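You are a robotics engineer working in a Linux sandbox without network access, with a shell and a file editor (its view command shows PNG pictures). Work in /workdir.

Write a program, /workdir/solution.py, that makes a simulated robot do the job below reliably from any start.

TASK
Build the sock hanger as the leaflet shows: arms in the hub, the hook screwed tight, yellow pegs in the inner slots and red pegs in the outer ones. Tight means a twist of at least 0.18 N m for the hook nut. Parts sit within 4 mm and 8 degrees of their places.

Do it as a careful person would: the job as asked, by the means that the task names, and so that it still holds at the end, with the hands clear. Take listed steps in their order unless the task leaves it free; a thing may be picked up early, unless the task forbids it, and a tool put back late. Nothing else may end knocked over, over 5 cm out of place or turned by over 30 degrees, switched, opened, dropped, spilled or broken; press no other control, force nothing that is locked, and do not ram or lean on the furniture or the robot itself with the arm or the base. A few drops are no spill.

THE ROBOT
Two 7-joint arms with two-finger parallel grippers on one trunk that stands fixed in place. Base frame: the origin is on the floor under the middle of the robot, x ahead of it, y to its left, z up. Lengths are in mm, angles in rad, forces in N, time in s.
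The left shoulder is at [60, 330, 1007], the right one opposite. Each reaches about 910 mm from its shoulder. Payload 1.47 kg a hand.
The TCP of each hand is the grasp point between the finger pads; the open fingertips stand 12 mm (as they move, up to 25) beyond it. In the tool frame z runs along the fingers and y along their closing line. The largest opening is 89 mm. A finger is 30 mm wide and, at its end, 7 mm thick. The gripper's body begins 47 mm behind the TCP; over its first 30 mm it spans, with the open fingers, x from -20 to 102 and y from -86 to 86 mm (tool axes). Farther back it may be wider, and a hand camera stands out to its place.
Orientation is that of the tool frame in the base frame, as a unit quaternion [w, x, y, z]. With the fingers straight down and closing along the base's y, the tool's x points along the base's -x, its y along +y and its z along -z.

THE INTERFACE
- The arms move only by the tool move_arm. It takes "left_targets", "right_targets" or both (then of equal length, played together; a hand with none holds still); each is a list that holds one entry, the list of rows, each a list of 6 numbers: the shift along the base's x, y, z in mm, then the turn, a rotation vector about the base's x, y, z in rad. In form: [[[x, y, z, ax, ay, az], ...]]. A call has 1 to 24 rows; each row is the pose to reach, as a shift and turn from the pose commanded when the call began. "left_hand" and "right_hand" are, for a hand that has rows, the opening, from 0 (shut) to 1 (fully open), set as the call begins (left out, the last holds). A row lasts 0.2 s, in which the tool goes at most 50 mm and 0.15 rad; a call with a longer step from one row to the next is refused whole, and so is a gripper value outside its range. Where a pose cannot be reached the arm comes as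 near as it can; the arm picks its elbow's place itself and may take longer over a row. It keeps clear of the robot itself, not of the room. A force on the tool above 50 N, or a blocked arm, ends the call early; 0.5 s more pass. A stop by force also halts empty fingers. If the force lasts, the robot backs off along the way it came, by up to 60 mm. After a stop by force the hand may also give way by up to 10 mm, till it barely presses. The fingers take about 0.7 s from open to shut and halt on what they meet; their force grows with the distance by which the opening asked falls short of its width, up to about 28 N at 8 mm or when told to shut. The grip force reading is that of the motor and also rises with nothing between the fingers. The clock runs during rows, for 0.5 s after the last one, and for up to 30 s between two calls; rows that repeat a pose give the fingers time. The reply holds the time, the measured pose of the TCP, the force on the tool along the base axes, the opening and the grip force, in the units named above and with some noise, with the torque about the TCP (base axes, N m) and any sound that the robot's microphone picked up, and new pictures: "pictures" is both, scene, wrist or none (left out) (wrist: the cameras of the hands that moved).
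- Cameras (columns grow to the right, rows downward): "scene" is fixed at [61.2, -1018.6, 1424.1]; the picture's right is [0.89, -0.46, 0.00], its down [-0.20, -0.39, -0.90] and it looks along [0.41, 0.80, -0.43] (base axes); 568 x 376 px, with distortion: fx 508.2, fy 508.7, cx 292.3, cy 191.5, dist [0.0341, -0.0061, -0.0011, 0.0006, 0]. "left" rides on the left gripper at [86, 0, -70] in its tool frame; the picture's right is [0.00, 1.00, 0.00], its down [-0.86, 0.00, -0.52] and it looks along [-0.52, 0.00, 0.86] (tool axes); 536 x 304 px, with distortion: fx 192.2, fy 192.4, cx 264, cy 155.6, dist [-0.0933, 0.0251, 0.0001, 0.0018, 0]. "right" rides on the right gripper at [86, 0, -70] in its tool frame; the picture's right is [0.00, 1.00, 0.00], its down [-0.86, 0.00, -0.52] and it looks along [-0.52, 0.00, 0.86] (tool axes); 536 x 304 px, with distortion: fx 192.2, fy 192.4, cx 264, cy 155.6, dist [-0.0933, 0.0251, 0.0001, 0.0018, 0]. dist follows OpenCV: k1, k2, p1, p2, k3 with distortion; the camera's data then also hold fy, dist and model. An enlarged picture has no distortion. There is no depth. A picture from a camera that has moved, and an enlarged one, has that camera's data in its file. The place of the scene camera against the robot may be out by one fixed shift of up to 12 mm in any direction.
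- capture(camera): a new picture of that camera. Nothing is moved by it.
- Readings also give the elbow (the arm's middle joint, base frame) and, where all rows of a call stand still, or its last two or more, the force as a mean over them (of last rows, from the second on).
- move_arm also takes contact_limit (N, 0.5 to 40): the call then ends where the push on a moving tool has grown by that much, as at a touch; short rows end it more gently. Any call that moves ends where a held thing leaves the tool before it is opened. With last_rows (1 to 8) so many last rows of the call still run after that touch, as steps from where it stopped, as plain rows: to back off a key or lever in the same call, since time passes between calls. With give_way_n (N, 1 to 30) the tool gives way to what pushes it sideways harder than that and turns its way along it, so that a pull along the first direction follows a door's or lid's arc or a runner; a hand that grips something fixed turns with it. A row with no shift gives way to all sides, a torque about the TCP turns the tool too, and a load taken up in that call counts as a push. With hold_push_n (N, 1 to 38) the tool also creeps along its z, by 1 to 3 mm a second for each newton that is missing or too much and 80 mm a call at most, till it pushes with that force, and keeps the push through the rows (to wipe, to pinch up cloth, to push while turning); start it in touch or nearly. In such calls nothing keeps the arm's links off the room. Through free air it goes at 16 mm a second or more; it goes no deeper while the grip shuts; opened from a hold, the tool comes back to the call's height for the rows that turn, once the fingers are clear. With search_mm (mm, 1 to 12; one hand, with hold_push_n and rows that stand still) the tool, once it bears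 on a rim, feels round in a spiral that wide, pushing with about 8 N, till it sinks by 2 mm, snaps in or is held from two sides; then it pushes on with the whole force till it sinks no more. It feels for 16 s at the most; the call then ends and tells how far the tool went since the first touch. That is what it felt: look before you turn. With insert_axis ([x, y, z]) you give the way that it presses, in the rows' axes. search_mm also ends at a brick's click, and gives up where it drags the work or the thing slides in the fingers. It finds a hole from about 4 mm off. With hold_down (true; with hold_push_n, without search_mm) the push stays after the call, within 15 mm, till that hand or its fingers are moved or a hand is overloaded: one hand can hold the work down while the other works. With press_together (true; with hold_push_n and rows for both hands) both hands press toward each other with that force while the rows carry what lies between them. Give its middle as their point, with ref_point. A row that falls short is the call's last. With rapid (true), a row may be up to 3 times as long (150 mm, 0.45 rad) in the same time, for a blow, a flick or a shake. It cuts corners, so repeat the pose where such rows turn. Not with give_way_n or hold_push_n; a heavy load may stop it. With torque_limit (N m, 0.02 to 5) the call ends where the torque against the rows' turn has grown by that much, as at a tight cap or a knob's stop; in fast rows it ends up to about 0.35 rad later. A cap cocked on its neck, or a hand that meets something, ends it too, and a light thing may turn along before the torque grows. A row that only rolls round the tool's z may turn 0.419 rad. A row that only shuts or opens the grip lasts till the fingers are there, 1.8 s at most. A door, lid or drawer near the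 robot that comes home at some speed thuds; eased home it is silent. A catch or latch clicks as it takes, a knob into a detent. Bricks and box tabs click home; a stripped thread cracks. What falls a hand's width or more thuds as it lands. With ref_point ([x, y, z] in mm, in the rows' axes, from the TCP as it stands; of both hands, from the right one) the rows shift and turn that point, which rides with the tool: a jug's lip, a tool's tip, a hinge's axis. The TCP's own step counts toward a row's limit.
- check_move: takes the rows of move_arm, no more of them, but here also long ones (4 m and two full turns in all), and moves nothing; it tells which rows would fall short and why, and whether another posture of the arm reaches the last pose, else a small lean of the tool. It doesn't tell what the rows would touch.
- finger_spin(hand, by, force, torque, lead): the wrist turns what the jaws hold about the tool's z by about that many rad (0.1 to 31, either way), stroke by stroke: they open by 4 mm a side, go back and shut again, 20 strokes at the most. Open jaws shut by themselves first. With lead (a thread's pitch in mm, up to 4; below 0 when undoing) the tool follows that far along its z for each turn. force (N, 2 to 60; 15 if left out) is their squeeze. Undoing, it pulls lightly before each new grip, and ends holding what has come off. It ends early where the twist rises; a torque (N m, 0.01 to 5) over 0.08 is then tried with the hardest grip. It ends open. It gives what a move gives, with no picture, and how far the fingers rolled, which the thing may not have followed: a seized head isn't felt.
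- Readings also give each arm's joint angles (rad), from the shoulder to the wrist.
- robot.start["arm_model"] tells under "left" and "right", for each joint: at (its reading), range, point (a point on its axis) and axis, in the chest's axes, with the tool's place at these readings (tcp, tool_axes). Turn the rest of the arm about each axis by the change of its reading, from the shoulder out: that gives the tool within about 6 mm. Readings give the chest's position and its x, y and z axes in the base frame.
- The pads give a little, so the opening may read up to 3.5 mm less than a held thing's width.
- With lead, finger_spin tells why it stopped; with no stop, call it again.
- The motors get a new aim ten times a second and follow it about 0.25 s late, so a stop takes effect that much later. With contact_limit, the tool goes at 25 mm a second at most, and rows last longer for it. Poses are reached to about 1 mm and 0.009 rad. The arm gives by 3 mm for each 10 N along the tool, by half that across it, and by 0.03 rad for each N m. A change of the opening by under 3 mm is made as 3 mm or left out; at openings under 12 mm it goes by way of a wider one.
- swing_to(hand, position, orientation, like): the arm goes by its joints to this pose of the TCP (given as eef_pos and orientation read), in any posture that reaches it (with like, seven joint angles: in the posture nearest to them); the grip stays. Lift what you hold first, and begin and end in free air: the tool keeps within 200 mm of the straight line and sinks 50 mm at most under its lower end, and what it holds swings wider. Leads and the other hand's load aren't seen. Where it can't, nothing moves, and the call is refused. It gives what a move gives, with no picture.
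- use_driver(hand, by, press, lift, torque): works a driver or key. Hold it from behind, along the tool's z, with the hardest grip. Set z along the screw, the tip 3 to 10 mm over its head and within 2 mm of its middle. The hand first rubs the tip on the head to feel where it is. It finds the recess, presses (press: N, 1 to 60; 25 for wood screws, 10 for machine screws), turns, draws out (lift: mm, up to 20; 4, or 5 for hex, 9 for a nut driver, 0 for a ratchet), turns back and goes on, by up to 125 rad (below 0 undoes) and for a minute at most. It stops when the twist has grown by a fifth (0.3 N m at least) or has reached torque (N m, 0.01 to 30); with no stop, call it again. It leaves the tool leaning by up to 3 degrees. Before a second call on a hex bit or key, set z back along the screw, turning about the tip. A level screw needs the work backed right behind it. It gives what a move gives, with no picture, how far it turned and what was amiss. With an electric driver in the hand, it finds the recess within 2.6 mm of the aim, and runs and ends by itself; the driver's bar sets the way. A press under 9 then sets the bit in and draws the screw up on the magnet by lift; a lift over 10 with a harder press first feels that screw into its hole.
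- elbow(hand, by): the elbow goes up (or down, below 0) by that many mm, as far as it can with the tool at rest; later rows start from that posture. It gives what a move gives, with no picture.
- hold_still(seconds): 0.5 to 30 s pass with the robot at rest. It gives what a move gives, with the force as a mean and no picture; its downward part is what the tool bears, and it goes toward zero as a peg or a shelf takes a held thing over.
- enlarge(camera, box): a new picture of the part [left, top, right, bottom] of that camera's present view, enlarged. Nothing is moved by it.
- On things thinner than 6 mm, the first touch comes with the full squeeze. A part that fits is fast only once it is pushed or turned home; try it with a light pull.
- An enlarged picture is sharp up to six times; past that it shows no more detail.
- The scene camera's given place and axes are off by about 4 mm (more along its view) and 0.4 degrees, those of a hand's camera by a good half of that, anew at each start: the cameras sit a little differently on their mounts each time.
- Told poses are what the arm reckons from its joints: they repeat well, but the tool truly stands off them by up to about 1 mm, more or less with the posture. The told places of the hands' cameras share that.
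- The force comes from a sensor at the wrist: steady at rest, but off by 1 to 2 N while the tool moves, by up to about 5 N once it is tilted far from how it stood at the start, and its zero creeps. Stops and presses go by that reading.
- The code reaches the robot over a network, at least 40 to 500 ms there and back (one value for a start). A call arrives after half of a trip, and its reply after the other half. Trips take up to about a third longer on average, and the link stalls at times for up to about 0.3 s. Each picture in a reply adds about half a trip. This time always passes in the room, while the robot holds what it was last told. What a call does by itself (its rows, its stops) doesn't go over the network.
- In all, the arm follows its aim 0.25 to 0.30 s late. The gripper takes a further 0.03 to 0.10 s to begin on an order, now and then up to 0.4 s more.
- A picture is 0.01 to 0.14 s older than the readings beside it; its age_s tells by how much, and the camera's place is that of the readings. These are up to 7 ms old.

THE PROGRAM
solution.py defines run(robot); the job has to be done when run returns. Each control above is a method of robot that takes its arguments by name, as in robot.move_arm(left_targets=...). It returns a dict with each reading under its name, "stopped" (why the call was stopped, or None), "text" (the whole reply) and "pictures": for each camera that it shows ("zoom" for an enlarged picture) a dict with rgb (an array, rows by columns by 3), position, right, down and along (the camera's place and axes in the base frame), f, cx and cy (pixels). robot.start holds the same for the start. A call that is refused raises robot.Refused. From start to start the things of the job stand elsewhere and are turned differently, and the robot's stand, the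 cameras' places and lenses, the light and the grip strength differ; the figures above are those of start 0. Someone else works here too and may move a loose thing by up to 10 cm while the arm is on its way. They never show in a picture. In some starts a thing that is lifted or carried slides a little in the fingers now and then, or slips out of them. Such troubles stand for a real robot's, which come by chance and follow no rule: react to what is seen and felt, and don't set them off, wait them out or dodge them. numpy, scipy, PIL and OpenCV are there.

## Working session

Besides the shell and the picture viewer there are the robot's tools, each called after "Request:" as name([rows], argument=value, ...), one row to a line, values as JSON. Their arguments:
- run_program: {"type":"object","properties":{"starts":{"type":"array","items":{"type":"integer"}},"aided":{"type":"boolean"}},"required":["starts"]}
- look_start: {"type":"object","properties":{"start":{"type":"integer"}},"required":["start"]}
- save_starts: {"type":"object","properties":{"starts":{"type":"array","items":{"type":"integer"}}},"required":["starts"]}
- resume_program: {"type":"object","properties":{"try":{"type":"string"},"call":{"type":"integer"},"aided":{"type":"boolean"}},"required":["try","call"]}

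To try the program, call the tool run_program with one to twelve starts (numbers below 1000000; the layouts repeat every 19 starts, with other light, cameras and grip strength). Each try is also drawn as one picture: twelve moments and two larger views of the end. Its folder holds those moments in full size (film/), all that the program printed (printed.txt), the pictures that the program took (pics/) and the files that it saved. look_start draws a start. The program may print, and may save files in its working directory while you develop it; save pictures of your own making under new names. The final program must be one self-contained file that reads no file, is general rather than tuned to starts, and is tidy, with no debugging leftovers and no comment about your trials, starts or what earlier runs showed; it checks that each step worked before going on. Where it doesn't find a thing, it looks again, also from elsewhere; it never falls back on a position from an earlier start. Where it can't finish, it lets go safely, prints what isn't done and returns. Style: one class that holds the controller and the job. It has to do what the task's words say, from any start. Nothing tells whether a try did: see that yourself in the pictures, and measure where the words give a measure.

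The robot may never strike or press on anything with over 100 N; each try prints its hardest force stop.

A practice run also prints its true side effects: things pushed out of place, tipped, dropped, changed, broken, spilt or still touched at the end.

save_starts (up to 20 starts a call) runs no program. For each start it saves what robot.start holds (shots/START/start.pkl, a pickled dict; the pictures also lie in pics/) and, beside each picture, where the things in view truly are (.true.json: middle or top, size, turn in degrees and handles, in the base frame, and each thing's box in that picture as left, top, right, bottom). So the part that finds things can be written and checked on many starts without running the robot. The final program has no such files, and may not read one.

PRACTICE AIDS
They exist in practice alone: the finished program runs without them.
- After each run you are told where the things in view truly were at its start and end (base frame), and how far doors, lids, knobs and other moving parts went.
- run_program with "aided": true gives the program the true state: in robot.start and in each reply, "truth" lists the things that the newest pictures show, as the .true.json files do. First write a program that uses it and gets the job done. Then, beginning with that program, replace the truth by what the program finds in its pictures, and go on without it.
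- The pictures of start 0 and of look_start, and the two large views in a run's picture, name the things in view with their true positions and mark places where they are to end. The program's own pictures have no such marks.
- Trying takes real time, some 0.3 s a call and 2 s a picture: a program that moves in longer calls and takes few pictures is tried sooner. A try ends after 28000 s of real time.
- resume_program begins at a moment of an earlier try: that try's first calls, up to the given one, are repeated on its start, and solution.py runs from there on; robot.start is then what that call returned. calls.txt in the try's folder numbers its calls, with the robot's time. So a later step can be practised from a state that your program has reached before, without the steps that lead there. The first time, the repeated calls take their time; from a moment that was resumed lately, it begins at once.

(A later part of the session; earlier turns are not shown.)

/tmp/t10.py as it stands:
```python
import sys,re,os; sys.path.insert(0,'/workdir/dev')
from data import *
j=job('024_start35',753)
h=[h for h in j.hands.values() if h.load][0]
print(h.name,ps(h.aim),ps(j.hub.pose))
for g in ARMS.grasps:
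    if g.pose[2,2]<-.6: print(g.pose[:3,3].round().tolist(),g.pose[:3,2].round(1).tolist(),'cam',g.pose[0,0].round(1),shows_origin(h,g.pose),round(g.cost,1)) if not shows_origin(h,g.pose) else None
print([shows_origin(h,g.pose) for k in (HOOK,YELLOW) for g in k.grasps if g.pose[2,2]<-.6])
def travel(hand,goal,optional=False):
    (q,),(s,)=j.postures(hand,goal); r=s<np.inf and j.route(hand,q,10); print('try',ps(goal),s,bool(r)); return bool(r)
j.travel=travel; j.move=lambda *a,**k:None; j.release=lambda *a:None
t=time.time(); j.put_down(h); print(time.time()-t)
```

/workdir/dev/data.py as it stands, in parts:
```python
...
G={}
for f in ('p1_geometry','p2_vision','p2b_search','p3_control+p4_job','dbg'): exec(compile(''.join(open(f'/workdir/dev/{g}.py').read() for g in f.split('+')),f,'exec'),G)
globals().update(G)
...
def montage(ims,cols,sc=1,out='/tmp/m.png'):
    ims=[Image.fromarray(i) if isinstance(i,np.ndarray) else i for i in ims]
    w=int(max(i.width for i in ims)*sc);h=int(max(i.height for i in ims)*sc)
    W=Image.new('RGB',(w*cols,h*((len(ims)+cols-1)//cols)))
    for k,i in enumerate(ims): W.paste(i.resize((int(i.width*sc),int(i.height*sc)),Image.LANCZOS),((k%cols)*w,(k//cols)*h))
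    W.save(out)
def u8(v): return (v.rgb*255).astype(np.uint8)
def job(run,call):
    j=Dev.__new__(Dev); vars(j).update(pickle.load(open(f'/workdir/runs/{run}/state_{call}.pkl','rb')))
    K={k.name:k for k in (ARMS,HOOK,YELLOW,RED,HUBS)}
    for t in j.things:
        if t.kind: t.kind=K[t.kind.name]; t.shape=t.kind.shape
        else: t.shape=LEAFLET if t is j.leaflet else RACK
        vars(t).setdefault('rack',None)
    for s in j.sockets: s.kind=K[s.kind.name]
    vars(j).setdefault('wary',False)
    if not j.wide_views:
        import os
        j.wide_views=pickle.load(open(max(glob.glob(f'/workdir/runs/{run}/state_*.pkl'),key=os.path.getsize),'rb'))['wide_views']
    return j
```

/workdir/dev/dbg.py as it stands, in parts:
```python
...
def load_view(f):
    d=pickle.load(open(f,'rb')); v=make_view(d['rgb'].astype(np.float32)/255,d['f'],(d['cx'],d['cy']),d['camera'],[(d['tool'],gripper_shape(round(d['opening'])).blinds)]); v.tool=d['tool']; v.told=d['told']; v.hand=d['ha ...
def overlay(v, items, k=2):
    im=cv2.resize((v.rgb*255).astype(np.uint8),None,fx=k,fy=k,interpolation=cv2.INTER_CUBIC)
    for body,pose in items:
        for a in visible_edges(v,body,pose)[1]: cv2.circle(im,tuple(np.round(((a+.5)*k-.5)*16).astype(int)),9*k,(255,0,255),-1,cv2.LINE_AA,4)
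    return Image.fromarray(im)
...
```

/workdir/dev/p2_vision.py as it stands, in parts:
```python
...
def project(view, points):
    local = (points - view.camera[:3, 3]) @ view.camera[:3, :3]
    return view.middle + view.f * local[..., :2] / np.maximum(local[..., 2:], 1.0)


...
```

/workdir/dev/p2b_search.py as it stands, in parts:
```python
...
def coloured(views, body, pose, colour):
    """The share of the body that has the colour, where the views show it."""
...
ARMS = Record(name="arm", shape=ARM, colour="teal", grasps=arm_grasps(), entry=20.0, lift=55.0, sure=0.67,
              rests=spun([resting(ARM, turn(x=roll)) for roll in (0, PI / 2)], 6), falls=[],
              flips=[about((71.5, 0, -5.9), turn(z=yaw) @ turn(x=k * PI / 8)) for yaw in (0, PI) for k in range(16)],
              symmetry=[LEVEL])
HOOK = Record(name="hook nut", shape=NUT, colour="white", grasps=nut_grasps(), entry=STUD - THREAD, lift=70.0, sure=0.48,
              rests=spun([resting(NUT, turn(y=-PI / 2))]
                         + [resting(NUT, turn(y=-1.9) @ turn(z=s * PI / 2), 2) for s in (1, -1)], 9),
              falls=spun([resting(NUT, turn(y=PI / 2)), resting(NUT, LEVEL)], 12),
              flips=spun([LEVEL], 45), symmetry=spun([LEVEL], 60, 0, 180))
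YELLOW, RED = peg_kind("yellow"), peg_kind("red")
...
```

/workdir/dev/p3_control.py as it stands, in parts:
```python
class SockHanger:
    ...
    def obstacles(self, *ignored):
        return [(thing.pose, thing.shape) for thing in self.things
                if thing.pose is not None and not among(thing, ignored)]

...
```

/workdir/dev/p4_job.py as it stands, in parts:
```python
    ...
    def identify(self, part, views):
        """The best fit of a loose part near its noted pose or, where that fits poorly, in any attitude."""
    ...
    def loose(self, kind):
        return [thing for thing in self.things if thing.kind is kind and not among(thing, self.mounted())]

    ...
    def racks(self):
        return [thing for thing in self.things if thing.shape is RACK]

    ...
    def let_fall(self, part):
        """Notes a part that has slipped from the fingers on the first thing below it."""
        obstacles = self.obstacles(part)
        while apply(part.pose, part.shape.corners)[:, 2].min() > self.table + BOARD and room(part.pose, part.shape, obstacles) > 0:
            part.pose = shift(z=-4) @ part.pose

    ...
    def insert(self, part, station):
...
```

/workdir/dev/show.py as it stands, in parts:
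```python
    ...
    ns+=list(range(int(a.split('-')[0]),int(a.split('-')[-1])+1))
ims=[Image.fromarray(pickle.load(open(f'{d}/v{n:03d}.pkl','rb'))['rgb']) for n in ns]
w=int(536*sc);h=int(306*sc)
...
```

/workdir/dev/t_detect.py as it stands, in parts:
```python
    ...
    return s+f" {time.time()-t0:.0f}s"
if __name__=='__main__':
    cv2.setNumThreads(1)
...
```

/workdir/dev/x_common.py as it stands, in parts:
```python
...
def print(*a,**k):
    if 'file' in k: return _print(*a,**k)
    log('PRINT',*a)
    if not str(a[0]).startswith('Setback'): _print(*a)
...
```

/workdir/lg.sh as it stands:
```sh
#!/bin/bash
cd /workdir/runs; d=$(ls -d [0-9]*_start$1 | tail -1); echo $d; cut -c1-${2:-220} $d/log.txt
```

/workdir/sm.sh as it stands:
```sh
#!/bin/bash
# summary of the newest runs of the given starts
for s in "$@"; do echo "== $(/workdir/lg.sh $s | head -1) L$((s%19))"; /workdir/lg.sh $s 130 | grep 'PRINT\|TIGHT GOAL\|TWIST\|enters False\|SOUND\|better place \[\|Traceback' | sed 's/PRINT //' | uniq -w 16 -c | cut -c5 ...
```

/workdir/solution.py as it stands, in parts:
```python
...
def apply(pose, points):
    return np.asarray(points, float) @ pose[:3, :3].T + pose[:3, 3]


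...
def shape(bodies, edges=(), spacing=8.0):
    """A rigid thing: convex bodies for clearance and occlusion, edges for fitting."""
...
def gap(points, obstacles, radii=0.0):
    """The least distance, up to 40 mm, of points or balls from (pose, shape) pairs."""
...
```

Request:
run_program(starts=[33,35,49,40,41,44])

```text
start 33: the program ran to its end; ended at 1607 s after 886 calls; force stops 0; side effects: none; picture: runs/025_start33/film.png
truly, at the start (base frame, mm): sock hanger hub middle [491.0, 281.0, 798.0], turned -145.0 degrees; hanger arm middle [320.0, 508.0, 758.0], turned -93.0 degrees; hanger peg middle [327.0, -118.0, 784.0], turned -91.0 degrees; hanger peg middle [329.0, -14.0, 784.0], turned -91.0 degrees; hanger arm middle [411.0, 396.0, 755.0], turned 16.0 degrees; hanger peg middle [401.0, -171.0, 784.0], turned -91.0 degrees; hanger peg middle [326.0, -170.0, 784.0], turned -91.0 degrees; hanger arm middle [398.0, 488.0, 758.0], turned -111.0 degrees; hanger peg middle [403.0, -67.0, 784.0], turned -91.0 degrees; hanger peg middle [402.0, -119.0, 784.0], turned -91.0 degrees; hanger arm middle [519.0, 426.0, 755.0], turned 114.0 degrees; hanger peg middle [328.0, -66.0, 784.0], turned -91.0 degrees; hanger peg middle [404.0, -15.0, 784.0], turned -91.0 degrees; hook nut middle [507.0, -173.0, 773.0], turned 150.0 degrees; hanger peg board middle [417.0, -93.0, 758.0], turned -91.0 degrees; yellow plug middle [624.0, -117.0, 754.0], turned -90.0 degrees
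truly, at the end (base frame, mm): sock hanger hub middle [492.0, 282.0, 798.0], turned -146.0 degrees; hanger arm middle [431.0, 241.0, 833.0], turned -146.0 degrees; hanger peg middle [327.0, -118.0, 784.0], turned -91.0 degrees; hanger peg middle [329.0, -14.0, 784.0], turned -91.0 degrees; hanger arm middle [552.0, 323.0, 833.0], turned 34.0 degrees; hanger peg middle [401.0, -171.0, 784.0], turned -91.0 degrees; hanger peg middle [326.0, -170.0, 784.0], turned -91.0 degrees; hanger arm middle [450.0, 343.0, 833.0], turned 124.0 degrees; hanger peg middle [403.0, -67.0, 784.0], turned -91.0 degrees; hanger peg middle [402.0, -119.0, 784.0], turned -91.0 degrees; hanger arm middle [574.0, 385.0, 750.0], turned -88.0 degrees; hanger peg middle [328.0, -66.0, 784.0], turned -91.0 degrees; hanger peg middle [404.0, -15.0, 784.0], turned -91.0 degrees; hook nut middle [507.0, -173.0, 773.0], turned 150.0 degrees; hanger arm board middle [421.0, 504.0, 748.0], turned -93.0 degrees
Not done: 1 x arm not mounted, 1 x hook nut not mounted, 4 x yellow peg not mounted, 4 x red peg not mounted, hook nut not tight

start 35: the program ran to its end; ended at 1371 s after 839 calls; force stops 0; side effects: none; picture: runs/025_start35/film.png
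truly, at the start (base frame, mm): sock hanger hub middle [527.0, 149.0, 798.0], turned -70.0 degrees; hanger arm middle [332.0, 352.0, 749.0], turned 97.0 degrees; hanger peg middle [375.0, -198.0, 784.0], turned -97.0 degrees; hanger peg middle [387.0, -95.0, 784.0], turned -97.0 degrees; hanger arm middle [608.0, 367.0, 752.0], turned 6.0 degrees; hanger peg middle [443.0, -258.0, 784.0], turned -97.0 degrees; hanger peg middle [369.0, -250.0, 784.0], turned -97.0 degrees; hanger arm middle [369.0, 516.0, 754.0], turned -159.0 degrees; hanger peg middle [455.0, -155.0, 784.0], turned -97.0 degrees; hanger peg middle [449.0, -207.0, 784.0], turned -97.0 degrees; hanger arm middle [518.0, 386.0, 758.0], turned 93.0 degrees; hanger peg middle [381.0, -146.0, 784.0], turned -97.0 degrees; hanger peg middle [461.0, -103.0, 784.0], turned -97.0 degrees; hook nut middle [576.0, -89.0, 771.0], turned 97.0 degrees; hanger peg board middle [467.0, -182.0, 758.0], turned -97.0 degrees
truly, at the end (base frame, mm): sock hanger hub middle [527.0, 151.0, 798.0], turned -73.0 degrees; hanger arm middle [457.0, 130.0, 835.0], turned -163.0 degrees; hanger peg middle [595.0, 172.0, 821.0], turned 17.0 degrees; hanger peg middle [561.0, 41.0, 821.0], turned -73.0 degrees; hanger arm middle [597.0, 172.0, 835.0], turned 17.0 degrees; hanger peg middle [548.0, 83.0, 821.0], turned -74.0 degrees; hanger peg middle [493.0, 261.0, 821.0], turned 107.0 degrees; hanger arm middle [549.0, 81.0, 835.0], turned -73.0 degrees; hanger peg middle [506.0, 219.0, 821.0], turned 107.0 degrees; hanger peg middle [417.0, 118.0, 821.0], turned -163.0 degrees; hanger arm middle [506.0, 221.0, 835.0], turned 107.0 degrees; hanger peg middle [458.0, 130.0, 821.0], turned -163.0 degrees; hanger peg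 middle [638.0, 185.0, 821.0], turned 17.0 degrees; hook nut middle [527.0, 151.0, 887.0], turned 11.0 degrees; hanger arm board middle [469.0, 471.0, 748.0], turned -88.0 degrees
The sock hanger is built.

start 49: the program ran to its end; ended at 1500 s after 943 calls; force stops 0; side effects: none; picture: runs/025_start49/film.png
truly, at the start (base frame, mm): sock hanger hub middle [550.0, 109.0, 798.0], turned 149.0 degrees; hanger arm middle [350.0, 507.0, 753.0], turned 179.0 degrees; hanger peg middle [364.0, -177.0, 784.0], turned -90.0 degrees; hanger peg middle [365.0, -73.0, 784.0], turned -90.0 degrees; hanger arm middle [430.0, 367.0, 756.0], turned -99.0 degrees; hanger peg middle [439.0, -229.0, 784.0], turned -90.0 degrees; hanger peg middle [364.0, -229.0, 784.0], turned -90.0 degrees; hanger arm middle [490.0, 543.0, 755.0], turned -10.0 degrees; hanger peg middle [440.0, -125.0, 784.0], turned -90.0 degrees; hanger peg middle [439.0, -177.0, 784.0], turned -90.0 degrees; hanger arm middle [529.0, 376.0, 756.0], turned -169.0 degrees; hanger peg middle [365.0, -125.0, 784.0], turned -90.0 degrees; hanger peg middle [440.0, -73.0, 784.0], turned -90.0 degrees; hook nut middle [539.0, -94.0, 773.0], turned -76.0 degrees; hanger peg board middle [454.0, -152.0, 758.0], turned -90.0 degrees; red plug middle [674.0, -293.0, 754.0], turned -90.0 degrees
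truly, at the end (base frame, mm): sock hanger hub middle [550.0, 103.0, 798.0], turned 135.0 degrees; hanger arm middle [601.0, 50.0, 835.0], turned -46.0 degrees; hanger peg middle [499.0, 53.0, 821.0], turned -135.0 degrees; hanger peg middle [467.0, 21.0, 821.0], turned -135.0 degrees; hanger arm middle [602.0, 154.0, 835.0], turned 44.0 degrees; hanger peg middle [500.0, 154.0, 821.0], turned 134.0 degrees; hanger peg middle [630.0, 20.0, 821.0], turned -45.0 degrees; hanger arm middle [499.0, 155.0, 835.0], turned 134.0 degrees; hanger peg middle [602.0, 153.0, 821.0], turned 44.0 degrees; hanger peg middle [633.0, 184.0, 821.0], turned 44.0 degrees; hanger arm middle [498.0, 52.0, 835.0], turned -135.0 degrees; hanger peg middle [599.0, 51.0, 821.0], turned -46.0 degrees; hanger peg middle [469.0, 186.0, 821.0], turned -45.0 degrees; hook nut middle [550.0, 103.0, 887.0], turned 40.0 degrees; hanger arm board middle [461.0, 447.0, 748.0], turned -89.0 degrees
The sock hanger is built.

start 40: the program ran to its end; ended at 1500 s after 1006 calls; force stops 0; side effects: none; picture: runs/025_start40/film.png
truly, at the start (base frame, mm): sock hanger hub middle [499.0, 168.0, 798.0], turned 37.0 degrees; hanger arm middle [317.0, 376.0, 758.0], turned -104.0 degrees; hanger peg middle [326.0, -236.0, 784.0], turned -97.0 degrees; hanger peg middle [337.0, -133.0, 784.0], turned -97.0 degrees; hanger arm middle [305.0, 517.0, 754.0], turned 82.0 degrees; hanger peg middle [394.0, -297.0, 784.0], turned -97.0 degrees; hanger peg middle [320.0, -288.0, 784.0], turned -97.0 degrees; hanger arm middle [451.0, 516.0, 755.0], turned -43.0 degrees; hanger peg middle [406.0, -193.0, 784.0], turned -97.0 degrees; hanger peg middle [400.0, -245.0, 784.0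], turned -97.0 degrees; hanger arm middle [566.0, 303.0, 748.0], turned 46.0 degrees; hanger peg middle [332.0, -185.0, 784.0], turned -97.0 degrees; hanger peg middle [412.0, -142.0, 784.0], turned -97.0 degrees; hook nut middle [522.0, -170.0, 773.0], turned 15.0 degrees; hanger peg board middle [418.0, -221.0, 758.0], turned -97.0 degrees; yellow plug middle [624.0, -217.0, 754.0], turned -90.0 degrees
truly, at the end (base frame, mm): sock hanger hub middle [503.0, 167.0, 798.0], turned 36.0 degrees; hanger arm middle [460.0, 226.0, 835.0], turned 126.0 degrees; hanger peg middle [461.0, 224.0, 821.0], turned 126.0 degrees; hanger peg middle [435.0, 260.0, 821.0], turned 126.0 degrees; hanger arm middle [547.0, 108.0, 835.0], turned -54.0 degrees; hanger peg middle [546.0, 109.0, 821.0], turned -54.0 degrees; hanger peg middle [572.0, 73.0, 821.0], turned -53.0 degrees; hanger arm middle [445.0, 123.0, 835.0], turned -144.0 degrees; hanger peg middle [561.0, 209.0, 821.0], turned 36.0 degrees; hanger peg middle [597.0, 235.0, 821.0], turned 36.0 degrees; hanger arm middle [562.0, 210.0, 835.0], turned 36.0 degrees; hanger peg middle [446.0, 124.0, 821.0], turned -144.0 degrees; hanger peg middle [411.0, 99.0, 821.0], turned -144.0 degrees; hook nut middle [503.0, 167.0, 887.0], turned 32.0 degrees; hanger arm board middle [422.0, 419.0, 748.0], turned -95.0 degrees
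The sock hanger is built.

start 41: the program ran to its end; ended at 1929 s after 1200 calls; force stops 0; side effects: none; picture: runs/025_start41/film.png
truly, at the start (base frame, mm): sock hanger hub middle [727.0, 146.0, 798.0], turned 71.0 degrees; hanger arm middle [571.0, 517.0, 755.0], turned -65.0 degrees; hanger peg middle [540.0, -125.0, 784.0], turned -89.0 degrees; hanger peg middle [538.0, -21.0, 784.0], turned -89.0 degrees; hanger arm middle [579.0, 374.0, 757.0], turned -81.0 degrees; hanger peg middle [616.0, -175.0, 784.0], turned -89.0 degrees; hanger peg middle [541.0, -177.0, 784.0], turned -89.0 degrees; hanger arm middle [698.0, 404.0, 756.0], turned -43.0 degrees; hanger peg middle [614.0, -71.0, 784.0], turned -89.0 degrees; hanger peg middle [615.0, -123.0, 784.0], turned -89.0 degrees; hanger arm middle [720.0, 529.0, 755.0], turned 136.0 degrees; hanger peg middle [539.0, -73.0, 784.0], turned -89.0 degrees; hanger peg middle [613.0, -19.0, 784.0], turned -89.0 degrees; hook nut middle [739.0, -47.0, 771.0], turned -2.0 degrees; hanger peg board middle [630.0, -97.0, 758.0], turned -89.0 degrees
truly, at the end (base frame, mm): sock hanger hub middle [517.0, 177.0, 798.0], turned 72.0 degrees; hanger arm middle [494.0, 108.0, 833.0], turned -108.0 degrees; hanger peg middle [540.0, -125.0, 784.0], turned -89.0 degrees; hanger peg middle [538.0, -21.0, 784.0], turned -89.0 degrees; hanger arm middle [540.0, 246.0, 833.0], turned 72.0 degrees; hanger peg middle [616.0, -175.0, 784.0], turned -89.0 degrees; hanger peg middle [541.0, -177.0, 784.0], turned -89.0 degrees; hanger arm middle [448.0, 200.0, 833.0], turned 162.0 degrees; hanger peg middle [614.0, -71.0, 784.0], turned -89.0 degrees; hanger peg middle [615.0, -123.0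, 784.0], turned -89.0 degrees; hanger arm middle [587.0, 154.0, 833.0], turned -18.0 degrees; hanger peg middle [539.0, -73.0, 784.0], turned -89.0 degrees; hanger peg middle [613.0, -19.0, 784.0], turned -89.0 degrees; hook nut middle [739.0, -47.0, 771.0], turned -2.0 degrees
Not done: 1 x hook nut not mounted, 4 x yellow peg not mounted, 4 x red peg not mounted, hook nut not tight

start 44: the program ran to its end; ended at 3190 s after 1585 calls; force stops 0; side effects: sh hook on the floor; picture: runs/025_start44/film.png
truly, at the start (base frame, mm): sock hanger hub middle [581.0, 125.0, 798.0], turned -102.0 degrees; hanger arm middle [446.0, 458.0, 750.0], turned 51.0 degrees; hanger peg middle [469.0, -246.0, 784.0], turned -91.0 degrees; hanger peg middle [470.0, -142.0, 784.0], turned -91.0 degrees; hanger arm middle [459.0, 309.0, 755.0], turned -111.0 degrees; hanger peg middle [544.0, -299.0, 784.0], turned -91.0 degrees; hanger peg middle [469.0, -298.0, 784.0], turned -91.0 degrees; hanger arm middle [578.0, 349.0, 758.0], turned -123.0 degrees; hanger peg middle [545.0, -195.0, 784.0], turned -91.0 degrees; hanger peg middle [544.0, -247.0, 784.0], turned -91.0 degrees; hanger arm middle [661.0, 327.0, 756.0], turned 78.0 degrees; hanger peg middle [470.0, -194.0, 784.0], turned -91.0 degrees; hanger peg middle [545.0, -143.0, 784.0], turned -91.0 degrees; hook nut middle [674.0, -128.0, 773.0], turned -8.0 degrees; hanger peg board middle [560.0, -221.0, 758.0], turned -91.0 degrees
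truly, at the end (base frame, mm): sock hanger hub middle [582.0, 125.0, 798.0], turned -78.0 degrees; hanger arm middle [653.0, 141.0, 833.0], turned 12.0 degrees; hanger peg middle [469.0, -246.0, 784.0], turned -91.0 degrees; hanger peg middle [470.0, -142.0, 784.0], turned -91.0 degrees; hanger arm middle [510.0, 110.0, 833.0], turned -168.0 degrees; hanger peg middle [544.0, -299.0, 784.0], turned -91.0 degrees; hanger peg middle [469.0, -298.0, 784.0], turned -91.0 degrees; hanger arm middle [597.0, 54.0, 833.0], turned -78.0 degrees; hanger peg middle [545.0, -195.0, 784.0], turned -91.0 degrees; hanger peg middle [544.0, -247.0, 784.0], turned -91.0 degrees; hanger arm middle [567.0, 197.0, 833.0], turned 102.0 degrees; hanger peg middle [470.0, -194.0, 784.0], turned -91.0 degrees; hanger peg middle [545.0, -143.0, 784.0], turned -91.0 degrees; hook nut middle [441.0, 165.0, 16.0], turned -19.0 degrees
Not done: 1 x hook nut not mounted, 4 x yellow peg not mounted, 4 x red peg not mounted, hook nut not tight
```

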